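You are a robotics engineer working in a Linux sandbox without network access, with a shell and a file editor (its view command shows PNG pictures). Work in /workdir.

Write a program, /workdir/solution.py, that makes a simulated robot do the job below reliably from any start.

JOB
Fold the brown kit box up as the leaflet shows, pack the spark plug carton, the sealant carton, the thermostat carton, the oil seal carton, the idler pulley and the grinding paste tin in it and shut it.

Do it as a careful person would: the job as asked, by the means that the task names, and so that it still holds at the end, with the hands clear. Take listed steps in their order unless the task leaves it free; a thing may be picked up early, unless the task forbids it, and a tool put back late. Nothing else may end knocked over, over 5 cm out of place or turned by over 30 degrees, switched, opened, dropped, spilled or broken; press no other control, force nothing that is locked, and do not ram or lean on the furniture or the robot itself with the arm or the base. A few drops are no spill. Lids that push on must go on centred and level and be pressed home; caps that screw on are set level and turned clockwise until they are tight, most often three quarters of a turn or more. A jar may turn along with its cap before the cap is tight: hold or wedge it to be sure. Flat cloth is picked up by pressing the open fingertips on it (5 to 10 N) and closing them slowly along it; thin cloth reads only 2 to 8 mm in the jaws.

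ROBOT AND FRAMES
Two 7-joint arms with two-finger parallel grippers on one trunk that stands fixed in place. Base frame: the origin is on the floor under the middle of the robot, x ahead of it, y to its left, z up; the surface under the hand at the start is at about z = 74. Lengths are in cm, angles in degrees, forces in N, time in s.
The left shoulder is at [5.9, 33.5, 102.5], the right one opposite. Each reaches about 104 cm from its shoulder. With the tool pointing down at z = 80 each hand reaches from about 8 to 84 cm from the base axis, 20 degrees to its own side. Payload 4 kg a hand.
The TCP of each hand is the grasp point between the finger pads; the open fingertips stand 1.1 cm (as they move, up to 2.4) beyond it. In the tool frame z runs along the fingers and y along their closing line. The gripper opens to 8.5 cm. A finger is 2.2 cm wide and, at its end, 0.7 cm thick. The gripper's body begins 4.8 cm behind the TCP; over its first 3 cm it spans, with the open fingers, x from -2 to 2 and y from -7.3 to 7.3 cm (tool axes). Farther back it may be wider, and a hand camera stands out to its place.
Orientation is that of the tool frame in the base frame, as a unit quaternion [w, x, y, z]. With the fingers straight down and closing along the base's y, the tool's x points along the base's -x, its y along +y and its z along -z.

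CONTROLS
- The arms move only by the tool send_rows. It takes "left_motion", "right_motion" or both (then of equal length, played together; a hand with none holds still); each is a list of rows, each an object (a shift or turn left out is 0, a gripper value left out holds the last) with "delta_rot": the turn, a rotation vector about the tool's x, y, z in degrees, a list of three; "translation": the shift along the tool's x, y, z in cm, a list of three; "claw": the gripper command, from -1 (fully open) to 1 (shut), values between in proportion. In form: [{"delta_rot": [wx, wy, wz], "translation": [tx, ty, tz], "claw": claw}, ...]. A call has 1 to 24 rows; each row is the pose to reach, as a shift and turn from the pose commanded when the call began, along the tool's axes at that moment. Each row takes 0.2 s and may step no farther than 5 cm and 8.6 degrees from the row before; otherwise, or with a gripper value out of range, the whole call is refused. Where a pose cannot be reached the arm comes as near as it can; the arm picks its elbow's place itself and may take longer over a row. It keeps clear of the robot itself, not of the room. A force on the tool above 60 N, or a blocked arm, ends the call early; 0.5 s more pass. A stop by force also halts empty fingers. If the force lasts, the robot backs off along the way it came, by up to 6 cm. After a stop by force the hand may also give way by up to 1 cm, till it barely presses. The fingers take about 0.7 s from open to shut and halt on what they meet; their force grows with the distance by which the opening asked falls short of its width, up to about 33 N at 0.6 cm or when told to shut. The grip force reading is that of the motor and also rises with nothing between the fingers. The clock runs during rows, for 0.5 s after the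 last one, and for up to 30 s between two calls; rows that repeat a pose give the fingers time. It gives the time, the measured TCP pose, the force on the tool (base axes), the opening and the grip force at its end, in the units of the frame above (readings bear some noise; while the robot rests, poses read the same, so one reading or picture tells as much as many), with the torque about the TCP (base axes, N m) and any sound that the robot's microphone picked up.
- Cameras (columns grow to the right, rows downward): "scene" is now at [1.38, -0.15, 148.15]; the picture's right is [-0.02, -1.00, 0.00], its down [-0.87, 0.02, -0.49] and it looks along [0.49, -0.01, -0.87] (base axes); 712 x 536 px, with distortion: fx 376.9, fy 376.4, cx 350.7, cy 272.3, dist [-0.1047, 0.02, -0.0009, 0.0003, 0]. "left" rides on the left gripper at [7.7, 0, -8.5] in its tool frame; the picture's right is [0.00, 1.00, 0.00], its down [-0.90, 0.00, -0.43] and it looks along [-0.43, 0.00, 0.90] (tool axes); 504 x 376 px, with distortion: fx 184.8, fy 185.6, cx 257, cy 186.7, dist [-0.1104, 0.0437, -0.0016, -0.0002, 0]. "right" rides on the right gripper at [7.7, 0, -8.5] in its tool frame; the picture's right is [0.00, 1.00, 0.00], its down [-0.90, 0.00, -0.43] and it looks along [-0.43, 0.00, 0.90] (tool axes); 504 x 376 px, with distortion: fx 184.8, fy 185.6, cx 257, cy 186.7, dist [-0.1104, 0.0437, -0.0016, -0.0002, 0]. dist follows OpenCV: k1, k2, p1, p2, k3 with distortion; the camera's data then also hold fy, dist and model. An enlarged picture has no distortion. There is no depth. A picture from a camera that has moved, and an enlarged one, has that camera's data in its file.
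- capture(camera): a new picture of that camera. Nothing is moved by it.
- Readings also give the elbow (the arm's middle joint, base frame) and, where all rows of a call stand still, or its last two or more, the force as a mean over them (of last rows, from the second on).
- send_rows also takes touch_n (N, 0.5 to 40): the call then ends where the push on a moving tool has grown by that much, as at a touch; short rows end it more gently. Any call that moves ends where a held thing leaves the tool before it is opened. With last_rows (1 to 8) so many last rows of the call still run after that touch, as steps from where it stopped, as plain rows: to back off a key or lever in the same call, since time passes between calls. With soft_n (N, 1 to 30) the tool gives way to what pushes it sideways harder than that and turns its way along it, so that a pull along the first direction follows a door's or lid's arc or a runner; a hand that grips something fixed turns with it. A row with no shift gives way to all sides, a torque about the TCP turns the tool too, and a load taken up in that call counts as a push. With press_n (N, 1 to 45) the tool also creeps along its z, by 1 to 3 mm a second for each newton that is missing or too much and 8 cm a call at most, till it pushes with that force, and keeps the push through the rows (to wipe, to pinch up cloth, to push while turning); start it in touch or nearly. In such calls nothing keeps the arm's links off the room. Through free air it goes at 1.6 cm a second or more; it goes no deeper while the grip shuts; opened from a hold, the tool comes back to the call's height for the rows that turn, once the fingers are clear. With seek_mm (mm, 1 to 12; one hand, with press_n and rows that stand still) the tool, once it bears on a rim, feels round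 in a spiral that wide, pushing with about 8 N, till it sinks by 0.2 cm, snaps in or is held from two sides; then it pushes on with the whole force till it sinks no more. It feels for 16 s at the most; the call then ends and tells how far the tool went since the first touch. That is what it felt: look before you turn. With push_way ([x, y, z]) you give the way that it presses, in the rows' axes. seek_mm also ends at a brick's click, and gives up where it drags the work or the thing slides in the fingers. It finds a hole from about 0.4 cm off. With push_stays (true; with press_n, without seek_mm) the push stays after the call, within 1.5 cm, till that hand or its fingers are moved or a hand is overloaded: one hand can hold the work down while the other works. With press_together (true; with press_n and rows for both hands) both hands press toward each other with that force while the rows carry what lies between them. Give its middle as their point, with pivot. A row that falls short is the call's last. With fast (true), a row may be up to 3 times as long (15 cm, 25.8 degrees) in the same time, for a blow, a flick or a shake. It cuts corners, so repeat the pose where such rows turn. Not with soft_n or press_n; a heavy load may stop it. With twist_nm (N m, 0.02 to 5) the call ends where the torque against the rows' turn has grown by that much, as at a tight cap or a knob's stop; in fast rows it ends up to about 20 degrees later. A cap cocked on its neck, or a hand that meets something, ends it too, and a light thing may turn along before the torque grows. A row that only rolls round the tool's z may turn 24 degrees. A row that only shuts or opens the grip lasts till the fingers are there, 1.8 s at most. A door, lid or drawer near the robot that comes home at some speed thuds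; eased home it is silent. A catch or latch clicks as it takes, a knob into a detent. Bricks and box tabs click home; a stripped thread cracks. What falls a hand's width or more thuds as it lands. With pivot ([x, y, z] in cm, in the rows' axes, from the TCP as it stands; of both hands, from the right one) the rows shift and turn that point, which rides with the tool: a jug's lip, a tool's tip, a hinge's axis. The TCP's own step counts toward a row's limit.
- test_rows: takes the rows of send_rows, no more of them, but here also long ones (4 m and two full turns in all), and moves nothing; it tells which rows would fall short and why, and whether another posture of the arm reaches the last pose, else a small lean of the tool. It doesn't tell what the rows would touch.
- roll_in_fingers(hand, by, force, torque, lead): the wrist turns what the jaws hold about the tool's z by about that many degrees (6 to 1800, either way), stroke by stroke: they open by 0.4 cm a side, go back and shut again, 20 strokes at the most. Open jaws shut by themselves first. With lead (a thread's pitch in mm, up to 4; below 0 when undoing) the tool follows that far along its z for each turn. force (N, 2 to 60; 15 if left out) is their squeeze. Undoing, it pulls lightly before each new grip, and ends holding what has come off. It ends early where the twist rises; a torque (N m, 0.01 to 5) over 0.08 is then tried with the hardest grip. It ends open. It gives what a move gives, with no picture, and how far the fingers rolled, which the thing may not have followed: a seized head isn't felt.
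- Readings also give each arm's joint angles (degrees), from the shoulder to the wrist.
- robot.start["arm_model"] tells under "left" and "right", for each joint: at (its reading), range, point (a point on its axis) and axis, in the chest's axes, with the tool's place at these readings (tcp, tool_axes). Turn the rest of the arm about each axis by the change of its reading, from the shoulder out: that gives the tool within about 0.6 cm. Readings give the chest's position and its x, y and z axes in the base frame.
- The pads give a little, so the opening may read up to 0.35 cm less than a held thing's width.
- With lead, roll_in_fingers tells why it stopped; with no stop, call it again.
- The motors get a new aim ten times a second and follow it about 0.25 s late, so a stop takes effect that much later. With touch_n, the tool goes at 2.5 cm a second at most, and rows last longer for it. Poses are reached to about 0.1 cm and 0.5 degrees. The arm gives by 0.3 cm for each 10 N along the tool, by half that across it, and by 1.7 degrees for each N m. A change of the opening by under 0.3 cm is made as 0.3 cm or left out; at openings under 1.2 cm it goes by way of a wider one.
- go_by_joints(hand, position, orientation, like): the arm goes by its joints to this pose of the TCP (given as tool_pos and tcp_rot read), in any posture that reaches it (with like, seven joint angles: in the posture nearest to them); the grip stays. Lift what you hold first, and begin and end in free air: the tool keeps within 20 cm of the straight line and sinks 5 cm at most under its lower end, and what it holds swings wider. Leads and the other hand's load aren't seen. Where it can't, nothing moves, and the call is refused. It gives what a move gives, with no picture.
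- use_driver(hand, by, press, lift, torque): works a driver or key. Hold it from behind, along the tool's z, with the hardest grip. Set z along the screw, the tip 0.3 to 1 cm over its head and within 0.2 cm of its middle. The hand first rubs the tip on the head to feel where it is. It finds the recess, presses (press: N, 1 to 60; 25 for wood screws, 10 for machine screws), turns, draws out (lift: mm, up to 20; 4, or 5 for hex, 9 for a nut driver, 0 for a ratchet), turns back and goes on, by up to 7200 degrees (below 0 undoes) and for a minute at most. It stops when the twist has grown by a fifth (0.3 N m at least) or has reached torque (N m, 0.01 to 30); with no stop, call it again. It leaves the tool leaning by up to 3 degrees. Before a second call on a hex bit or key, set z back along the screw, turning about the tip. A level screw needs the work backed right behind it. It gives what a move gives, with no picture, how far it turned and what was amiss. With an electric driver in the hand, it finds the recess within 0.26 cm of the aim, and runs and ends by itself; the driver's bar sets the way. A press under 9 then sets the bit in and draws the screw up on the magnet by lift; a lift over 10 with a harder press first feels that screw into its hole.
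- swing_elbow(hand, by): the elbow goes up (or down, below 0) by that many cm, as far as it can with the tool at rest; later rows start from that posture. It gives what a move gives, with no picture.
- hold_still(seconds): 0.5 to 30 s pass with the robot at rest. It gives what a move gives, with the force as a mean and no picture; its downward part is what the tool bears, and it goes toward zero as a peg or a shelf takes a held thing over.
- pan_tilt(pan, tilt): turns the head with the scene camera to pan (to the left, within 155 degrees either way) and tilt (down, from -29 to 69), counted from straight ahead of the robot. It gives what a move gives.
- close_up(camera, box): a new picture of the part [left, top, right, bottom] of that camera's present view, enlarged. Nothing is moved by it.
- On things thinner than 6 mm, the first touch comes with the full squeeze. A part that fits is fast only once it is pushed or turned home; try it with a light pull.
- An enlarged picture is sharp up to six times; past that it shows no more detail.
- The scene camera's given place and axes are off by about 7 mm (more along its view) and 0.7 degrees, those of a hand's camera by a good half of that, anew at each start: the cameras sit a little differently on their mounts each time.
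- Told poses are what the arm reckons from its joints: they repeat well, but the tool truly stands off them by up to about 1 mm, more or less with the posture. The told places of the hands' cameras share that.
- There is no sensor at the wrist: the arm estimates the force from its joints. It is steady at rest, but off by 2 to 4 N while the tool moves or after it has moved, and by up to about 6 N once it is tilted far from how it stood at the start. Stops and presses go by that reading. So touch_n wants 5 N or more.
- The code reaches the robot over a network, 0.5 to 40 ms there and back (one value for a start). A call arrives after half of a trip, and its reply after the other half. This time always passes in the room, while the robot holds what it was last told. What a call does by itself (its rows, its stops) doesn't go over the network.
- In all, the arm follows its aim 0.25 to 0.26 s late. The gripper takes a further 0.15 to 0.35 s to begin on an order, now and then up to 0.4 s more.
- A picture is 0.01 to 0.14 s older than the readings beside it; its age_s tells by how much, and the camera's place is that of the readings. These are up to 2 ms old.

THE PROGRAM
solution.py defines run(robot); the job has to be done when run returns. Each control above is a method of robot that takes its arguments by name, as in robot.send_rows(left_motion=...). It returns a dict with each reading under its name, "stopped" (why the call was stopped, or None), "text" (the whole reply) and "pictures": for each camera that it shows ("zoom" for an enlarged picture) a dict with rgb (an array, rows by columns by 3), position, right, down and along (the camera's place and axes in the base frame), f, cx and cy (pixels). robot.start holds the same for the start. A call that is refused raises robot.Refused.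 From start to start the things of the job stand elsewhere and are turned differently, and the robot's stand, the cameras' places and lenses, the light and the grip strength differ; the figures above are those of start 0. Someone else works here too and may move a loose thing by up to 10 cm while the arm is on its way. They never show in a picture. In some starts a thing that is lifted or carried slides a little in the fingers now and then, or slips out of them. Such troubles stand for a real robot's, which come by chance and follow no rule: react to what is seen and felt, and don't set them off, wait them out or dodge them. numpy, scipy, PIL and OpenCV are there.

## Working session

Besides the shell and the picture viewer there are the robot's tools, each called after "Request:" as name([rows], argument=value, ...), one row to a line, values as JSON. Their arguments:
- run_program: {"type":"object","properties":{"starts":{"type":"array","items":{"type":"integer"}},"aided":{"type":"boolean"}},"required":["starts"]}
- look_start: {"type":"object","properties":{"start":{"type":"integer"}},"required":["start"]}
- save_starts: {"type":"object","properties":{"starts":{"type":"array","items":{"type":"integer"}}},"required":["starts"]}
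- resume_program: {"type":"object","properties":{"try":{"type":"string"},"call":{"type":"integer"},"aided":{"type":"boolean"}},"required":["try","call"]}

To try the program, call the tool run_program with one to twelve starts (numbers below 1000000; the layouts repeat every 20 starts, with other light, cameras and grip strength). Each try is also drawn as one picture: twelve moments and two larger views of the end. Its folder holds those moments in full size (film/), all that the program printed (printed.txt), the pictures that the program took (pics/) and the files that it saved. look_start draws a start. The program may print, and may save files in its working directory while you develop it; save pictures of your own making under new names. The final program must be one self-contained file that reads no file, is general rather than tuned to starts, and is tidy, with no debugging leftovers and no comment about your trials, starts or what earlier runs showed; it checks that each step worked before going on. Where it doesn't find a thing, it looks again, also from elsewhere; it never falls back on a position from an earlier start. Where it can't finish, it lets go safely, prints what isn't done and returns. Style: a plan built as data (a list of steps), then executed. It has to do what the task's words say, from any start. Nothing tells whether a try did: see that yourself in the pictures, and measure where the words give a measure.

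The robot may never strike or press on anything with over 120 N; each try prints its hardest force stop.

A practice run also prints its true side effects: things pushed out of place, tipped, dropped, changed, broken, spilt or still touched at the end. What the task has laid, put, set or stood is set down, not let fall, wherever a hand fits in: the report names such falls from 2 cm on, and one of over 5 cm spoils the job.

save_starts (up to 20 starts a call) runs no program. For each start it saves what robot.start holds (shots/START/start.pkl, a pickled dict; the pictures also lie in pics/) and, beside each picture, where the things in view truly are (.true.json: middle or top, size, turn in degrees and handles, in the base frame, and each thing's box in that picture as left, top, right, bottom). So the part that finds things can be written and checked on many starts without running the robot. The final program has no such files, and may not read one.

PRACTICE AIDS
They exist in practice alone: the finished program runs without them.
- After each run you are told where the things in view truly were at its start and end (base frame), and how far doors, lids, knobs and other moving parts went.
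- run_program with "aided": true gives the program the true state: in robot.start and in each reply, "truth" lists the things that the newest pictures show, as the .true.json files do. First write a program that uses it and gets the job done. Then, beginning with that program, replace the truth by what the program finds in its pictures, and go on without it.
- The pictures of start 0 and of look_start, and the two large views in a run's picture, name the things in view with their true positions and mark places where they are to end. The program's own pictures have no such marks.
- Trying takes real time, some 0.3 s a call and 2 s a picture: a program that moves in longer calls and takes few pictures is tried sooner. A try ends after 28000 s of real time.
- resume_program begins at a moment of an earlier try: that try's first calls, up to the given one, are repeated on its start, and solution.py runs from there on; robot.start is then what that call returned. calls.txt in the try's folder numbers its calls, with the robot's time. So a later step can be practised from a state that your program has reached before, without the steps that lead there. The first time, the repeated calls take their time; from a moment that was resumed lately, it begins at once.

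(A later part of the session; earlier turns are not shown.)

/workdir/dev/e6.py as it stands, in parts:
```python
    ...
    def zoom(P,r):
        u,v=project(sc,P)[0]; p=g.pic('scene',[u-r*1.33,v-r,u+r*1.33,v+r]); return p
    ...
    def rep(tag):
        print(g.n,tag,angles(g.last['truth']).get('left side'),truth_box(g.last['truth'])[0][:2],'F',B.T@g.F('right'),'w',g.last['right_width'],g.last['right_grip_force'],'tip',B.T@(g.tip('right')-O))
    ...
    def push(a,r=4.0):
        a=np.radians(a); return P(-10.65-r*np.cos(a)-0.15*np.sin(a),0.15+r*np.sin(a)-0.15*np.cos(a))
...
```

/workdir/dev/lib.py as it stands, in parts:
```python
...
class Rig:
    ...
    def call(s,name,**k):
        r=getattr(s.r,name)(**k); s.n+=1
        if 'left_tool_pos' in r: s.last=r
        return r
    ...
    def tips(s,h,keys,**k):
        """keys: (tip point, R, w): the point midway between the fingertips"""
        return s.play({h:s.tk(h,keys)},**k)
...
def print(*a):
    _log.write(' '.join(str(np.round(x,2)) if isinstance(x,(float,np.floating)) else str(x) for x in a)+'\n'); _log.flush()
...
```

```bash
cd /workdir; ls; ls dev; cat dev/lib.py; cat dev/e6.py; cat dev/mk.sh 2>/dev/null || cat mk.sh
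```

```text
__pycache__
dev
pics
runs
shots
solution.py
start0
e1.py
e2.py
e3.py
e4.py
e5.py
e6.py
lib.py
log.sh
mk.sh
show.py
import numpy as np, cv2, time
from scipy.spatial.transform import Rotation as Rot
np.set_printoptions(precision=2, suppress=True, linewidth=200)
V=lambda *a: np.array(a,float)
def unit(v): v=np.asarray(v,float); return v/np.linalg.norm(v)
def rot(axis,deg): return Rot.from_rotvec(unit(axis)*np.radians(deg)).as_matrix()
X,Y,Z=np.eye(3)
DOWN=np.diag([-1.,1,-1])
def quat(q): return Rot.from_quat([q[1],q[2],q[3],q[0]]).as_matrix()
def tip_reach(w): return np.sqrt(5.7**2-(3.7-(8.5-w)/2)**2)-3.235
def claw(w): return float(np.clip(1-2*w/8.5,-1,1))
class Rig:
    def __init__(s,robot):
        s.r=robot; s.last=robot.start; s.cmd={}; s.n=0; s.w={}
        for h in('left','right'):
            s.sync(h); s.w[h]=s.last[h+'_width'] if s.last[h+'_width']>0.5 else 0
    def meas(s,h): return np.array(s.last[h+'_tool_pos']),quat(s.last[h+'_tcp_rot'])
    def sync(s,h): s.cmd[h]=s.meas(h)
    def call(s,name,**k):
        r=getattr(s.r,name)(**k); s.n+=1
        if 'left_tool_pos' in r: s.last=r
        return r
    def play(s,paths,step=4.5,turn=8.0,free=False,**opt):
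        """paths: hand -> list of (p,R,w) key poses, all lists of equal length"""
        if free:
            for h in paths: s.sync(h)
        hs=list(paths); cur={h:(*s.cmd[h],s.w[h]) for h in hs}; rows={h:[] for h in hs}
        for i in range(len(paths[hs[0]])):
            n=1
            for h in hs:
                p,R,w=paths[h][i]; p0,R0,w0=cur[h]
                n=max(n,int(np.ceil(np.linalg.norm(p-p0)/step)),int(np.ceil(np.degrees(Rot.from_matrix(R0.T@R).magnitude())/turn)))
            for h in hs:
                p,R,w=paths[h][i]; p0,R0,w0=cur[h]; rv=Rot.from_matrix(R0.T@R).as_rotvec()
                if w is None: w=w0
                for k in range(1,n+1): rows[h].append((p0+(p-p0)*k/n,R0@Rot.from_rotvec(rv*k/n).as_matrix(),w))
                cur[h]=(p,R,w)
        N=len(rows[hs[0]]); m=int(np.ceil(N/np.ceil(N/21)))
        for i in range(0,N,m):
            a={}
            for h in hs:
                p0,R0=s.cmd[h]
                a[h+'_motion']=[dict(translation=(R0.T@(p-p0)).tolist(),delta_rot=np.degrees(Rot.from_matrix(R0.T@R).as_rotvec()).tolist(),claw=claw(w)) for p,R,w in rows[h][i:i+m]]
            r=s.call('send_rows',**a,**opt)
            for h in hs:
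                p,R,w=rows[h][i:i+m][-1]; s.cmd[h]=(p,R); s.w[h]=w
                if r['stopped'] or 'press_n' in opt or 'soft_n' in opt: s.sync(h)
            if r['stopped']:
                print('  stopped',s.n,r['stopped']); break
        return r
    def tips(s,h,keys,**k):
        """keys: (tip point, R, w): the point midway between the fingertips"""
        return s.play({h:s.tk(h,keys)},**k)
    def tk(s,h,keys):
        out=[];w0=s.w[h]
        for p,R,w in keys:
            w0=w0 if w is None else w
            out.append((np.asarray(p,float)-R[:,2]*tip_reach(w0),R,w0))
        return out
    def tip(s,h):
        p,R=s.meas(h); return p+R[:,2]*tip_reach(s.last[h+'_width'])
    def F(s,h): return np.array(s.last[h+'_ft_force'])
    def pic(s,cam,box=None):
        if box is None: r=s.call('capture',camera=cam); s.lp=r; return r['pictures'][cam]
        r=s.call('close_up',camera=cam,box=[int(b) for b in box]); s.lp=r; return r['pictures']['zoom']
def project(c,P):
    d=np.atleast_2d(P)-c['position']; z=d@c['along']; x=d@c['right']/z; y=d@c['down']/z
    if c.get('dist') is not None:
        k1,k2,p1,p2,k3=c['dist']; r2=x*x+y*y; g=1+r2*(k1+r2*(k2+r2*k3))
        x,y=x*g+2*p1*x*y+p2*(r2+2*x*x),y*g+p1*(r2+2*y*y)+2*p2*x*y
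    return np.stack([c['f']*x+c['cx'],c.get('fy',c['f'])*y+c['cy']],-1)
def truth_box(t):
    for x in t:
        if x['name']=='brown kit box': return np.array([*x['centre'][:2],74.0]),rot(Z,x['yaw'])
def angles(t): return {x['name'][14:]:x['now'] for x in t if 'now' in x}

_log=open('log.txt','w')
def print(*a):
    _log.write(' '.join(str(np.round(x,2)) if isinstance(x,(float,np.floating)) else str(x) for x in a)+'\n'); _log.flush()
def report(g,tag,cam='right',hands=('left','right')):
    if cam:
        u=g.pic(cam) if cam!='none' else None; t=g.lp['truth']
    else: t=g.last['truth']
    b=[x for x in t if x['name']=='brown kit box']
    print(g.n,tag,' '.join(f'{k}={v}' for k,v in angles(t).items() if abs(v)>0.5),*[f"box {x['centre']} {x['yaw']} {x['tilt']}" for x in b],*[f'{h[0]}{np.round(g.F(h),1)}' for h in hands])
def box_fit(t):
    """box pose from the truth, using the pivots for a finer yaw"""
    O,B=truth_box(t)
    for x in t:
        if x['name'] in('brown kit box left side','brown kit box right side') and x['name'].endswith('left side'):
            a=np.array(x['axis']); B=rot(Z,np.degrees(np.arctan2(-a[0],a[1])))
    return O,B
class Kin:
    def __init__(s,start,h):
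        m=start['arm_model'][h]; C=np.array(start['chest axes']).T; c=np.array(start['chest position'])
        s.q0=np.array(m['at']); s.lim=np.array(m['range']); s.pt=np.array(m['point'])@C.T+c; s.ax=np.array([unit(a) for a in m['axis']])@C.T
        s.p0=C@m['tcp']+c; s.R0=Rot.from_matrix(C@np.array(m['tool_axes']).T).as_matrix()
    def fk(s,q):
        R=np.eye(3); t=np.zeros(3); pts=[]; axs=[]
        Rs=Rot.from_rotvec(s.ax*np.radians(q-s.q0)[:,None]).as_matrix()
        for i in range(7):
            pts.append(R@s.pt[i]+t); axs.append(R@s.ax[i])
            t=t+R@(s.pt[i]-Rs[i]@s.pt[i]); R=R@Rs[i]
        return R@s.p0+t,R@s.R0,np.array(pts),np.array(axs)
    def ik(s,p,R,q,pull=None,n=60):
        q=np.array(q,float)
        for i in range(n):
            p1,R1,pts,axs=s.fk(q)
            e=np.r_[(p-p1)/30,Rot.from_matrix(R@R1.T).as_rotvec()]
            J=np.vstack([np.cross(axs,p1-pts).T/30,axs.T]); Ji=J.T@np.linalg.inv(J@J.T+1e-4*np.eye(6))
            d=Ji@e
            if pull is not None and i<n-8: d+=(np.eye(7)-Ji@J)@np.radians(pull-q)*0.3
            elif np.linalg.norm(e)<1e-4: break
            q=np.clip(q+np.degrees(d)*min(1,0.3/max(1e-9,np.abs(d).max())),s.lim[:,0],s.lim[:,1])
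        return q,np.linalg.norm(e)*30
def toq(R): x,y,z,w=Rot.from_matrix(R).as_quat(); return [w,x,y,z]
def jump(g,h,p,R,like):
    q,e=Kin(g.r.start,h).ik(p,R,like,pull=np.array(like,float)) if 'arm_model' in g.r.start else (np.array(like),0)
    r=g.call('go_by_joints',hand=h,position=list(map(float,p)),orientation=list(map(float,toq(R))),like=list(map(float,q))); g.sync(h)
    print('jump',h,q.round(),round(e,2),r[h+'_joint angles'],r['clock'])
FLIP=V(-5,50,-55,95,-125,-65,-20)
def frame(z,x):
    z=unit(z); x=unit(x-z*(z@x)); return np.stack([x,np.cross(z,x),z],1)
def pinch(g,h,edge,u,cam,w0=8.4,w1=6.9,w2=6.0,top=16,dz=1.3,rep=None):
    """edge: point on the table under the free edge; u: outward; cam: side of the camera"""
    R0=frame(-Z,cam); ax=np.cross(u,Z); m=edge+u*(0.4-w0/2)
    g.tips(h,[(m+Z*3,R0,w0),(m+Z*1.5,R0,w0),(m+Z*1.5,R0,w0)],free=True);g.tips(h,[(m+Z,R0,w0)],free=True)
    m0=m+Z*(0.15-dz)
    g.tips(h,[(m0,R0,w0)],step=0.4)
    g.tips(h,[(m0,R0,w1)]*3)
    if rep: rep('in')
    piv=m0-u*3.6+Z*0.15
    g.tips(h,[(piv+rot(ax,a)@(m0-piv),rot(ax,a)@R0,w1+(w2-w1)*a/top) for a in np.linspace(0,top,9)[1:]])
    if rep: rep('up')
    p,R=g.cmd[h]
    g.play({h:[(p+Z*1.0,R,8.5)]*4+[(p+Z*6+u*0.5,R,8.5)]})
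    if rep: rep('rest')
def run(robot):
    g=Rig(robot); sc=robot.start['pictures']['scene']
    O,B=truth_box(robot.start['truth']); W=lambda *a:O+B@V(*a)
    def zoom(P,r):
        u,v=project(sc,P)[0]; p=g.pic('scene',[u-r*1.33,v-r,u+r*1.33,v+r]); return p
    RR=B@rot(Z,90)@DOWN; RL=B@rot(X,-22)@rot(Z,-90)@DOWN
    jump(g,'left',W(-2,22,25),RL,FLIP);jump(g,'right',W(-10,-18,25),RR,FLIP)
    def rep(tag):
        print(g.n,tag,angles(g.last['truth']).get('left side'),truth_box(g.last['truth'])[0][:2],'F',B.T@g.F('right'),'w',g.last['right_width'],g.last['right_grip_force'],'tip',B.T@(g.tip('right')-O))
    h='right'; w0,w1,w2,dz=8.0,6.4,4.7,1.5
    u=-B@X; edge=W(-16,0,0)
    R0=RR; ax=np.cross(u,Z); m=edge+u*(0.4-w0/2)
    g.tips(h,[(m+Z*10,R0,w0),(m+Z*1.5,R0,w0),(m+Z*1.5,R0,w0)],free=True);g.tips(h,[(m+Z,R0,w0)],free=True)
    m0=m+Z*(0.15-dz)
    g.tips(h,[(m0,R0,w0)],step=0.4)
    def key(a):
        w=np.interp(a,[0,10,22,40],[w1,5.9,5.0,w2]); act=w+0.55
        piv=edge-u*(act+0.5)+Z*(0.3-dz)
        return (piv+rot(ax,a)@(u*(act/2+0.5)-Z*0.15)+u*0.3,rot(ax,a)@R0,w)
    g.tips(h,[key(0)]*3); rep('in')
    for a0,a1 in ((0,10),(10,20),(20,30),(30,40)):
        g.tips(h,[key(a) for a in np.linspace(a0,a1,5)[1:]]); rep(f'up {a1}')
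    zoom(W(-11,0,3),50)
    p,R=g.cmd[h]
    g.play({h:[(p+Z*1.0,R,7.5)]*4+[(p+Z*6+u*0.5,R,7.5)]}); rep('rest')
    O,B=box_fit(g.last['truth'])
    w=0; R=B@DOWN; off=V(-1.1,0,0)
    P=lambda x,z: W(*(V(x,0,z)+off))
    g.tips('right',[(P(-17,9),R,w),(P(-17,2),R,w)],free=True); g.tips('right',[(P(-16.6,0.3),R,w)],free=True)
    g.tips('left',[(W(4,0.4,8),RL,0),(W(4,0.4,2),RL,0)],free=True); g.tips('left',[(W(4,0.4,1.5),RL,0)],free=True)
    g.tips('left',[(W(4,0.4,-0.8),RL,0)],step=0.5); rep('hold')
    def arc(a): pre=np.interp(a,[15,40,60],[0.8,0.8,0.2]); a=np.radians(a); return P(-10.65-5.35*np.cos(a)+pre,max(0.3,5.35*np.sin(a)-1.3))
    for a0,a1 in ((15,25),(25,35),(35,60)):
        g.tips('right',[(arc(a),R,w) for a in np.linspace(a0,a1,5)]); rep(f'arc {a1}')
    def push(a,r=4.0):
        a=np.radians(a); return P(-10.65-r*np.cos(a)-0.15*np.sin(a),0.15+r*np.sin(a)-0.15*np.cos(a))
    g.tips('right',[(P(-16,3),R,w)],step=1); rep('rest')
    prev=70
    for a in (90,110,130,145):
        g.tips('right',[(push(b),R,w) for b in np.arange(prev,a+1,5)]); rep(f'push {a}')
        if a==110: g.call('hold_still',seconds=10); rep('held')
        zoom(W(-11,0,3),50)
        g.tips('right',[(push(b),R,w) for b in np.arange(a,a-46,-5)]+[(push(a-45)-B@X,R,w)]); rep('rest'); prev=a-40
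        if a==90: g.call('hold_still',seconds=10); rep('later')
#!/bin/bash
cd /workdir/dev; cat lib.py "$@" > ../solution.py; python3 -m py_compile ../solution.py
```

```bash
cd /workdir; ls pics runs runs/014_start8 runs/014_start8/pics; cat dev/show.py; cat dev/log.sh; cat shots/8/pics/000_scene.true.json | python3 -c "
import json,sys
t=json.load(sys.stdin)
t=t if isinstance(t,list) else t.get('things',t)
for x in t: print(x)
"
```

```text
pics:
all0.png
all1.png
rect.png
t.png

runs:
002_start0
003_start10
004_start10
005_start10
006_start10
007_start8
008_start8
009_start8
010_start8
011_start8
012_start8
013_start13
013_start8
014_start8

runs/014_start8:
calls.txt
film
film.png
log.txt
pics
printed.txt
solution.py

runs/014_start8/pics:
000_left.json
000_left.png
000_right.json
000_right.png
000_scene.json
000_scene.png
015_zoom.json
015_zoom.png
030_zoom.json
030_zoom.png
037_zoom.json
037_zoom.png
041_zoom.json
041_zoom.png
045_zoom.json
045_zoom.png
import sys,glob,cv2,numpy as np,os
# show.py [run] pattern/indices... : tile pictures of a run
a=sys.argv[1:]
d=sorted(glob.glob('/workdir/runs/*'))[-1]
if a and a[0].startswith('r'): d=glob.glob(f'/workdir/runs/{a[0][1:]}*')[0]; a=a[1:]
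cols=3; wd=480
while a and a[0][0] in 'cw':
    if a[0][0]=='c': cols=int(a[0][1:])
    else: wd=int(a[0][1:])
    a=a[1:]
fs=[f for f in sorted(glob.glob(d+'/pics/*.png'),key=lambda f:int(os.path.basename(f).split('_')[0])) if not os.path.basename(f).startswith('000')]
if a:
    sel=[]
    for x in a:
        if ':' in x:
            lo,hi=x.split(':'); sel+=[f for f in fs if int(lo)<=int(os.path.basename(f).split('_')[0])<=int(hi)]
        else: sel+=[f for f in fs if int(os.path.basename(f).split('_')[0])==int(x)]
    fs=sel
ims=[]
for f in fs:
    i=cv2.imread(f); i=cv2.resize(i,(wd,wd*3//4),interpolation=cv2.INTER_AREA); i=cv2.convertScaleAbs(i,alpha=min(1.8,230/np.percentile(i,97)))
    cv2.putText(i,os.path.basename(f)[:-4],(4,16),0,0.55,(0,255,255),2); ims.append(i)
while len(ims)%cols: ims.append(0*ims[0])
cv2.imwrite('/workdir/pics/t.png',np.vstack([np.hstack(ims[i:i+cols]) for i in range(0,len(ims),cols)]))
print(d,len(fs))
#!/bin/bash
d=$(ls -d /workdir/runs/* | tail -${1:-1}); for x in $d; do echo $x; cat $(find $x -name log.txt) | cut -c1-${2:-260}; done
{'name': 'brown kit box', 'centre': [57.3, -7.8, 74.1], 'size': [21.3, 16.3, 0.3], 'yaw': -12.0, 'tilt': 0, 'foot_top_z': [74.0, 74.3], 'box': [336, 294, 414, 374]}
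{'name': 'spark plug carton', 'centre': [50.3, 32.0, 75.2], 'size': [8.8, 4.6, 2.4], 'yaw': -80.0, 'tilt': 0, 'foot_top_z': [74.0, 76.4], 'box': [190, 338, 232, 366]}
{'name': 'brown kit box inside', 'top': [57.3, -7.6, 74.3], 'size': [18.6, 12.6], 'yaw': -12.0}
{'name': 'sealant carton', 'centre': [82.1, 26.1, 75.1], 'size': [11.8, 2.8, 2.2], 'yaw': 116.0, 'tilt': 0, 'foot_top_z': [74.0, 76.2], 'box': [236, 247, 278, 270]}
{'name': 'thermostat carton', 'centre': [42.3, -30.4, 75.4], 'size': [5.4, 5.4, 2.8], 'yaw': -28.0, 'tilt': 0, 'foot_top_z': [74.0, 76.8], 'box': [467, 363, 498, 399]}
{'name': 'oil seal carton', 'centre': [47.0, -42.9, 74.9], 'size': [4.8, 4.8, 1.8], 'yaw': 136.0, 'tilt': 0, 'foot_top_z': [74.0, 75.8], 'box': [514, 348, 544, 377]}
{'name': 'idler pulley', 'centre': [72.9, -37.5, 75.2], 'size': [5.2, 5.2, 2.4], 'yaw': 147.0, 'tilt': 0, 'foot_top_z': [74.0, 76.4], 'box': [471, 272, 491, 291]}
{'name': 'grinding paste tin', 'centre': [60.2, 37.0, 75.2], 'size': [4.6, 4.4, 2.5], 'yaw': -136.0, 'tilt': 0, 'foot_top_z': [74.0, 76.5], 'box': [191, 308, 211, 328]}
{'name': 'brown kit box inner wall', 'centre': [53.8, -24.1, 74.1], 'handles': [[53.4, -25.9, 74.1]], 'moves': 'turns', 'axis': [-0.98, 0.21, 0.0], 'pivot': [54.3, -21.6, 74.1], 'now': -0.0, 'shut_open': [90.0, 0.0], 'box': [432, 307, 457, 380]}
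{'name': 'brown kit box wall top', 'centre': [54.4, -21.3, 74.1], 'moves': 'turns', 'axis': [-0.98, 0.21, 0.0], 'pivot': [54.5, -20.9, 74.1], 'now': -0.0, 'shut_open': [90.0, 0.0], 'box': [429, 307, 437, 377]}
{'name': 'brown kit box front wall', 'centre': [55.0, -18.4, 74.1], 'moves': 'turns', 'axis': [-0.98, 0.21, 0.0], 'pivot': [55.6, -15.7, 74.1], 'now': -0.0, 'shut_open': [90.0, 0.0], 'box': [406, 303, 435, 378]}
{'name': 'brown kit box right front ear', 'centre': [68.1, -21.1, 74.1], 'handles': [[67.2, -23.2, 74.1]], 'moves': 'turns', 'axis': [-0.98, 0.21, 0.0], 'pivot': [68.7, -18.2, 74.1], 'now': -0.0, 'shut_open': [90.0, 0.0], 'box': [413, 289, 436, 306]}
{'name': 'brown kit box left lid wing', 'centre': [49.8, 15.8, 74.1], 'handles': [[48.5, 17.4, 74.1]], 'moves': 'turns', 'axis': [0.21, 0.98, 0.0], 'pivot': [51.8, 15.0, 74.1], 'now': 0.0, 'shut_open': [90.0, 0.0], 'box': [256, 344, 312, 367]}
{'name': 'brown kit box left front ear', 'centre': [42.0, -15.5, 74.1], 'handles': [[42.6, -17.9, 74.1]], 'moves': 'turns', 'axis': [-0.98, 0.21, 0.0], 'pivot': [42.6, -12.6, 74.1], 'now': -0.0, 'shut_open': [90.0, 0.0], 'box': [402, 374, 431, 397]}
{'name': 'brown kit box lid', 'centre': [61.7, 12.9, 74.1], 'moves': 'turns', 'axis': [0.98, -0.21, 0.0], 'pivot': [60.1, 5.4, 74.1], 'now': 0.0, 'shut_open': [90.0, 0.0], 'box': [254, 282, 334, 356]}
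{'name': 'brown kit box lid flap', 'centre': [63.8, 22.5, 74.1], 'handles': [[64.1, 24.0, 74.1]], 'moves': 'turns', 'axis': [0.98, -0.21, 0.0], 'pivot': [63.3, 20.4, 74.1], 'now': 0.0, 'shut_open': [90.0, 0.0], 'box': [239, 284, 280, 342]}
```

View /workdir/start0/pics/000_scene.png

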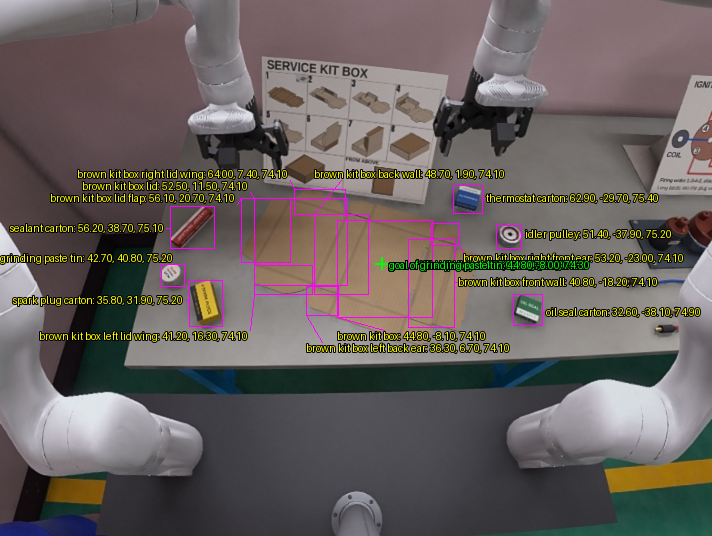

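```bash
cd /workdir; ls runs/002_start0/pics runs/003_start10/pics; cat runs/014_start8/calls.txt | head -60; cat runs/014_start8/printed.txt | tail -20
```

```text
runs/002_start0/pics:
000_left.json
000_left.png
000_right.json
000_right.png
000_scene.json
000_scene.png
001_zoom.json
001_zoom.png
002_zoom.json
002_zoom.png
003_zoom.json
003_zoom.png
004_zoom.json
004_zoom.png
005_zoom.json
005_zoom.png
006_zoom.json
006_zoom.png
007_zoom.json
007_zoom.png

runs/003_start10/pics:
000_left.json
000_left.png
000_right.json
000_right.png
000_scene.json
000_scene.png
004_zoom.json
004_zoom.png
006_zoom.json
006_zoom.png
008_zoom.json
008_zoom.png
011_zoom.json
011_zoom.png
012_zoom.json
012_zoom.png
013_zoom.json
013_zoom.png
014_zoom.json
014_zoom.png
1 11.5 s go_by_joints
2 22.3 s go_by_joints
3 24.6 s send_rows
4 25.3 s send_rows
5 27.6 s send_rows
6 28.7 s send_rows
7 30.0 s send_rows
8 32.1 s send_rows
9 34.2 s send_rows
10 36.3 s send_rows
11 36.4 s close_up
12 38.1 s send_rows
13 41.8 s send_rows
14 42.5 s send_rows
15 44.6 s send_rows
16 45.4 s send_rows
17 46.9 s send_rows
18 48.4 s send_rows
19 50.0 s send_rows
20 51.5 s send_rows
21 52.6 s send_rows
22 54.1 s send_rows
23 54.2 s close_up
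24 56.9 s send_rows
25 67.4 s hold_still
26 70.6 s send_rows
27 81.1 s hold_still
28 81.1 s close_up
29 83.9 s send_rows
30 87.0 s send_rows
31 87.0 s close_up
32 89.8 s send_rows
33 92.7 s send_rows
34 92.7 s close_up
35 95.5 s send_rows
```

```bash
cd /workdir; python3 dev/show.py r002 c3 w520
```

```text
/workdir/runs/002_start0 7
```

View /workdir/pics/t.png

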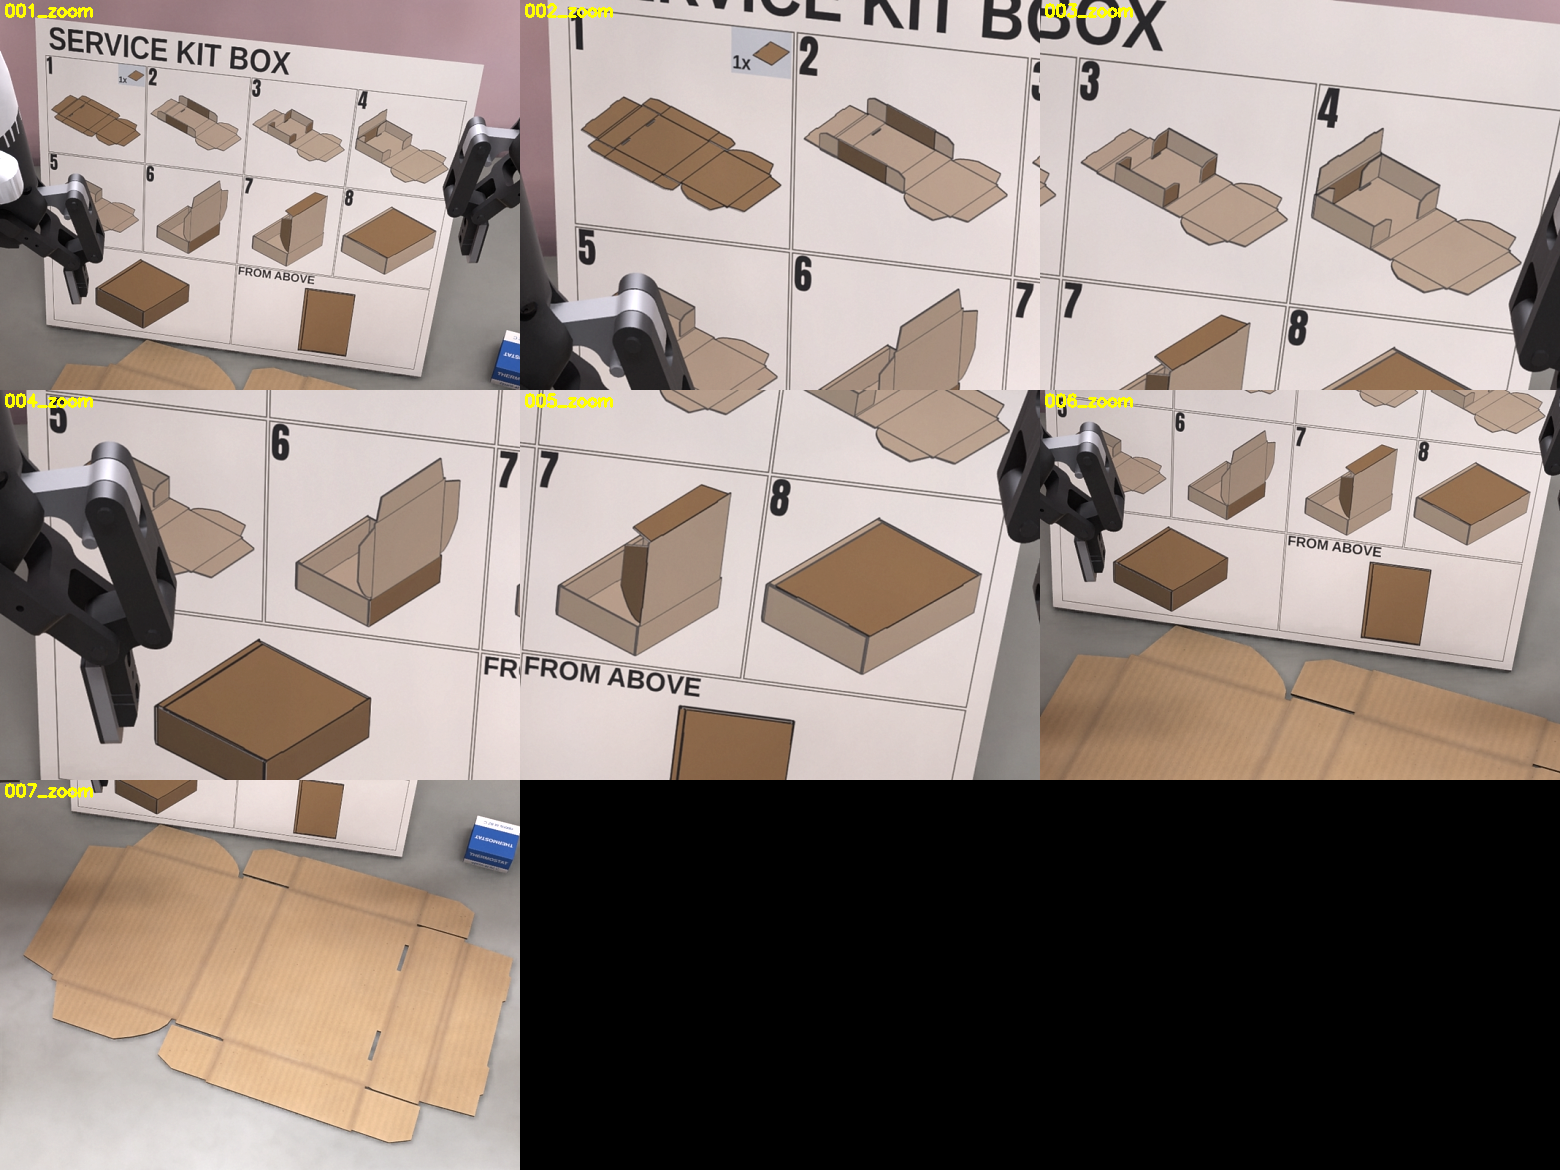

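```bash
cd /workdir/dev; python3 - <<'E'
s=open('e6.py').read()
i=s.index("    g.tips('right',[(P(-16,3),R,w)],step=1)")
s=s[:i]+'''    prev=60
    for a in (90,110,130,150,165):
        g.tips('right',[(push(b,4.3),R,w) for b in np.arange(prev,a+1,5)]); rep(f'push {a}')
        if a==110: g.call('hold_still',seconds=10); rep('held')
        zoom(W(-11,0,3),50)
        g.tips('right',[(push(b,4.3),R,w) for b in np.arange(a,max(a-71,39),-5)]); rep('rest'); prev=max(a-70,40)
        if a==130: g.call('hold_still',seconds=20); rep('later')
'''
open('e7.py','w').write(s)
E
./mk.sh e7.py
```

```text
(no output)
```

Request:
run_program(starts=[8], aided=true)

```text
start 8: the program ran to its end; ended at 118 s after 37 calls; force stops 0; side effects: kit box is still touched; kit box left side is still touched; picture: runs/015_start8/film.png
truly, at the start (base frame, cm): brown kit box middle [57.3, -7.8, 74.1], turned -12.0 degrees; spark plug carton middle [50.3, 32.0, 75.2], turned -80.0 degrees; brown kit box inside top [57.3, -7.6, 74.3], turned -12.0 degrees; sealant carton middle [82.1, 26.1, 75.1], turned 116.0 degrees; thermostat carton middle [42.3, -30.4, 75.4], turned -28.0 degrees; oil seal carton middle [47.0, -42.9, 74.9], turned 136.0 degrees; idler pulley middle [72.9, -37.5, 75.2], turned 147.0 degrees; grinding paste tin middle [60.2, 37.0, 75.2], turned -136.0 degrees; brown kit box inner wall middle [53.8, -24.1, 74.1], turned to -0.0 degrees (shut 90.0, open 0.0); brown kit box wall top middle [54.4, -21.3, 74.1], turned to -0.0 degrees (shut 90.0, open 0.0); brown kit box front wall middle [55.0, -18.4, 74.1], turned to -0.0 degrees (shut 90.0, open 0.0); brown kit box right front ear middle [68.1, -21.1, 74.1], turned to -0.0 degrees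 (shut 90.0, open 0.0); brown kit box left lid wing middle [49.8, 15.8, 74.1], turned to 0.0 degrees (shut 90.0, open 0.0); brown kit box left front ear middle [42.0, -15.5, 74.1], turned to -0.0 degrees (shut 90.0, open 0.0); brown kit box lid middle [61.7, 12.9, 74.1], turned to 0.0 degrees (shut 90.0, open 0.0); brown kit box lid flap middle [63.8, 22.5, 74.1], turned to 0.0 degrees (shut 90.0, open 0.0)
truly, at the end (base frame, cm): brown kit box middle [58.3, -7.9, 74.1], turned -12.0 degrees; spark plug carton middle [50.3, 32.0, 75.2], turned -80.0 degrees; brown kit box inside top [58.3, -7.8, 74.3], turned -12.0 degrees; sealant carton middle [82.1, 26.1, 75.1], turned 116.0 degrees; thermostat carton middle [42.3, -30.4, 75.4], turned -28.0 degrees; oil seal carton middle [47.0, -42.9, 74.9], turned 136.0 degrees; idler pulley middle [72.9, -37.5, 75.2], turned 147.0 degrees; grinding paste tin middle [60.2, 37.0, 75.2], turned -136.0 degrees; brown kit box left side middle [47.8, -5.8, 76.8], turned to 88.8 degrees (shut 90.0, open 0.0); brown kit box right side middle [71.3, -10.6, 74.2], turned to 0.1 degrees (shut 90.0, open 0.0); brown kit box back wall middle [60.5, 2.7, 74.1], turned to 0.1 degrees (shut 90.0, open 0.0); brown kit box left back ear middle [49.1, 4.8, 76.8], turned to -16.6 degrees (shut 90.0, open 0.0); brown kit box left front ear middle [44.8, -16.0, 76.8], turned to -16.6 degrees (shut 90.0, open 0.0); brown kit box front wall middle [56.1, -18.5, 74.2], turned to 0.0 degrees (shut 90.0, open 0.0); brown kit box right back ear middle [73.5, -0.1, 74.2], turned to 0.1 degrees (shut 90.0, open 0.0); brown kit box right front ear middle [69.1, -21.2, 74.2], turned to -0.0 degrees (shut 90.0, open 0.0)
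truly, parts that move: brown kit box inner wall turns from 90 (shut) to 0 (open) degrees: -0 at the start, -0 to -0 on the way, -0 at the end; brown kit box wall top turns from 90 (shut) to 0 (open) degrees: -0 at the start, -0 to -0 on the way, -0 at the end; brown kit box front wall turns from 90 (shut) to 0 (open) degrees: -0 at the start, -0 to -0 on the way, 0 at the end; brown kit box right front ear turns from 90 (shut) to 0 (open) degrees: -0 at the start, -0 to -0 on the way, -0 at the end; brown kit box left lid wing turns from 90 (shut) to 0 (open) degrees: 0 at the start, 0 to 0 on the way, 0 at the end; brown kit box left front ear turns from 90 (shut) to 0 (open) degrees: -0 at the start, -28 to -0 on the way, -16.6 at the end; brown kit box lid turns from 90 (shut) to 0 (open) degrees: 0 at the start, 0 to 0 on the way, 0 at the end; brown kit box lid flap turns from 90 (shut) to 0 (open) degrees: 0 at the start, 0 to 0 on the way, 0 at the end
```

```bash
cd /workdir; dev/log.sh; python3 dev/show.py c3 w440
```

```text
/workdir/runs/015_start8
jump left [ -21.   62.  -86.   64. -135.  -87.   57.] 0.0 [-20.7, 62.1, -85.3, 63.9, -135.5, -86.4, 57.1] 11.5
jump right [ -36.   44.  -89.   99. -136.  -83.   18.] 0.0 [-35.8, 42.4, -87.8, 99.1, -137.1, -81.6, 19.3] 22.3
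6 in 0.1 [57.1 -7.7] F [-1.06 -5.13 22.3 ] w 7.07 22.2 tip [-12.56   0.02   0.15]
7 up 10 12.5 [57.1 -7.7] F [-3.7  -5.18 24.2 ] w 6.37 20.2 tip [-12.86   0.08   0.72]
8 up 20 20.3 [57.1 -7.7] F [-4.15 -4.05 22.1 ] w 5.57 14.2 tip [-13.27   0.09   0.98]
9 up 30 29.2 [57.1 -7.7] F [-5.28 -1.63 20.9 ] w 5.5 17.7 tip [-13.2    0.1    1.38]
10 up 40 39.2 [57.1 -7.7] F [-5.44 -2.28 20.8 ] w 5.28 17.8 tip [-13.04   0.08   1.81]
12 rest 15.4 [57.9 -7.8] F [-0.78 -0.68 -1.9 ] w 7.55 0.1 tip [-13.09  -0.05   7.22]
17 hold 15.4 [57.9 -7.8] F [-0.13 -1.86  2.  ] w 0.0 25.5 tip [-17.74   0.01   0.38]
18 arc 25 20.9 [58.2 -7.9] F [-8.05 -3.07  2.4 ] w 0.0 22.8 tip [-16.37  -0.05   0.92]
19 arc 35 31.2 [58.3 -7.9] F [-8.74 -2.7   1.9 ] w 0.0 22.3 tip [-15.92  -0.04   1.78]
20 arc 60 53.0 [58.3 -7.9] F [-5.94 -1.42  0.2 ] w 0.0 22.7 tip [-14.6   -0.03   3.3 ]
21 push 90 82.7 [58.3 -7.9] F [-3.59 -0.94  0.6 ] w 0.0 22.9 tip [-12.13  -0.06   4.51]
23 rest 45.1 [58.3 -7.9] F [ 0.32 -1.06  0.8 ] w 0.0 23.4 tip [-15.15   0.01   2.83]
24 push 110 102.6 [58.3 -7.9] F [-5.9  -0.08  2.6 ] w 0.0 23.2 tip [-10.5    0.03   4.37]
25 held 102.7 [58.3 -7.9] F [-5.88 -0.18  2.3 ] w 0.0 23.2 tip [-10.49   0.01   4.36]
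27 rest 59.7 [58.3 -7.9] F [0.86 0.79 0.8 ] w 0.0 25.5 tip [-15.14  -0.04   2.83]
28 push 130 123.6 [58.3 -7.9] F [-4.16 -0.64  2.4 ] w 0.0 22.9 tip [-9.1  -0.01  3.74]
30 rest 65.3 [58.3 -7.9] F [ 0.47 -0.31  0.6 ] w 0.0 25.7 tip [-14.01  -0.03   3.9 ]
31 later 65.3 [58.3 -7.9] F [ 0.59 -0.39  0.3 ] w 0.0 25.1 tip [-14.01  -0.02   3.9 ]
32 push 150 139.5 [58.3 -7.9] F [-7.48 -1.83  8.2 ] w 0.0 23.0 tip [-8.24 -0.01  2.92]
34 rest 76.8 [58.3 -7.9] F [-0.72 -0.45 -0.4 ] w 0.0 23.2 tip [-12.67   0.02   4.42]
35 push 165 147.5 [58.3 -7.9] F [-10.16  -3.71  19.8 ] w 0.0 23.1 tip [-7.9  -0.05  2.4 ]
37 rest 88.8 [58.3 -7.9] F [ 1.59 -1.31 -0.1 ] w 0.0 22.8 tip [-11.57   0.02   4.48]
/workdir/runs/015_start8 6
```

```bash
cd /workdir/dev; python3 - <<'E'
s=open('e6.py').read()
i=s.index("    g.tips('right',[(P(-16,3),R,w)],step=1)")
s=s[:i]+'''    prev=60
    for a,T in ((90,0),(90,5),(90,10),(90,30),(90,60),(135,0),(135,5),(135,10),(135,30),(135,60),(150,10)):
        g.tips('right',[(push(b,4.3),R,w) for b in np.arange(prev,a+1,5)]); rep(f'push {a}')
        t0=time.time()
        for k in range(0,T,30): g.call('hold_still',seconds=min(30,T))
        if T: rep(f'held {T} real {time.time()-t0:.1f}')
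        g.tips('right',[(push(b,4.3),R,w) for b in np.arange(a,49,-10)]+[(P(-15.5,2.5),R,w)]); rep('rest'); prev=50
    g.call('hold_still',seconds=30); rep('later')
    g.call('hold_still',seconds=30); rep('later')
'''
open('e7.py','w').write(s)
E
./mk.sh e7.py
```

```text
(no output)
```

Request:
run_program(starts=[8], aided=true)

```text
start 8: the program ran to its end; ended at 398 s after 55 calls; force stops 0; side effects: kit box is still touched; picture: runs/016_start8/film.png
truly, at the start (base frame, cm): brown kit box middle [57.3, -7.8, 74.1], turned -12.0 degrees; spark plug carton middle [50.3, 32.0, 75.2], turned -80.0 degrees; brown kit box inside top [57.3, -7.6, 74.3], turned -12.0 degrees; sealant carton middle [82.1, 26.1, 75.1], turned 116.0 degrees; thermostat carton middle [42.3, -30.4, 75.4], turned -28.0 degrees; oil seal carton middle [47.0, -42.9, 74.9], turned 136.0 degrees; idler pulley middle [72.9, -37.5, 75.2], turned 147.0 degrees; grinding paste tin middle [60.2, 37.0, 75.2], turned -136.0 degrees; brown kit box inner wall middle [53.8, -24.1, 74.1], turned to -0.0 degrees (shut 90.0, open 0.0); brown kit box wall top middle [54.4, -21.3, 74.1], turned to -0.0 degrees (shut 90.0, open 0.0); brown kit box front wall middle [55.0, -18.4, 74.1], turned to -0.0 degrees (shut 90.0, open 0.0); brown kit box right front ear middle [68.1, -21.1, 74.1], turned to -0.0 degrees (shut 90.0, open 0.0); brown kit box left lid wing middle [49.8, 15.8, 74.1], turned to 0.0 degrees (shut 90.0, open 0.0); brown kit box left front ear middle [42.0, -15.5, 74.1], turned to -0.0 degrees (shut 90.0, open 0.0); brown kit box lid middle [61.7, 12.9, 74.1], turned to 0.0 degrees (shut 90.0, open 0.0); brown kit box lid flap middle [63.8, 22.5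, 74.1], turned to 0.0 degrees (shut 90.0, open 0.0)
truly, at the end (base frame, cm): brown kit box middle [58.5, -7.9, 74.1], turned -11.0 degrees; spark plug carton middle [50.3, 32.0, 75.2], turned -80.0 degrees; brown kit box inside top [58.5, -7.8, 74.3], turned -11.0 degrees; sealant carton middle [82.1, 26.1, 75.1], turned 116.0 degrees; thermostat carton middle [42.3, -30.4, 75.4], turned -28.0 degrees; oil seal carton middle [47.0, -42.9, 74.9], turned 136.0 degrees; idler pulley middle [72.9, -37.5, 75.2], turned 147.0 degrees; grinding paste tin middle [60.2, 37.0, 75.2], turned -136.0 degrees; brown kit box left side middle [47.8, -5.8, 76.8], turned to 83.6 degrees (shut 90.0, open 0.0); brown kit box right side middle [71.5, -10.6, 74.2], turned to 0.1 degrees (shut 90.0, open 0.0); brown kit box back wall middle [60.6, 2.7, 74.1], turned to 0.0 degrees (shut 90.0, open 0.0); brown kit box left front ear middle [45.6, -16.3, 76.8], turned to -0.9 degrees (shut 90.0, open 0.0); brown kit box left back ear middle [49.9, 4.8, 76.8], turned to -0.8 degrees (shut 90.0, open 0.0); brown kit box front wall middle [56.3, -18.5, 74.2], turned to 0.0 degrees (shut 90.0, open 0.0); brown kit box right back ear middle [73.7, 0.0, 74.2], turned to 0.2 degrees (shut 90.0, open 0.0); brown kit box right front ear middle [69.4, -21.1, 74.2], turned to 0.0 degrees (shut 90.0, open 0.0)
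truly, parts that move: brown kit box inner wall turns from 90 (shut) to 0 (open) degrees: -0 at the start, -0 to -0 on the way, -0 at the end; brown kit box wall top turns from 90 (shut) to 0 (open) degrees: -0 at the start, -0 to -0 on the way, -0 at the end; brown kit box front wall turns from 90 (shut) to 0 (open) degrees: -0 at the start, -0 to 0.2 on the way, 0 at the end; brown kit box right front ear turns from 90 (shut) to 0 (open) degrees: -0 at the start, -0 to 0.1 on the way, 0 at the end; brown kit box left lid wing turns from 90 (shut) to 0 (open) degrees: 0 at the start, 0 to 0 on the way, 0 at the end; brown kit box left front ear turns from 90 (shut) to 0 (open) degrees: -0 at the start, -12.2 to -0 on the way, -0.9 at the end; brown kit box lid turns from 90 (shut) to 0 (open) degrees: 0 at the start, 0 to 0 on the way, 0 at the end; brown kit box lid flap turns from 90 (shut) to 0 (open) degrees: 0 at the start, 0 to 0 on the way, 0 at the end
```

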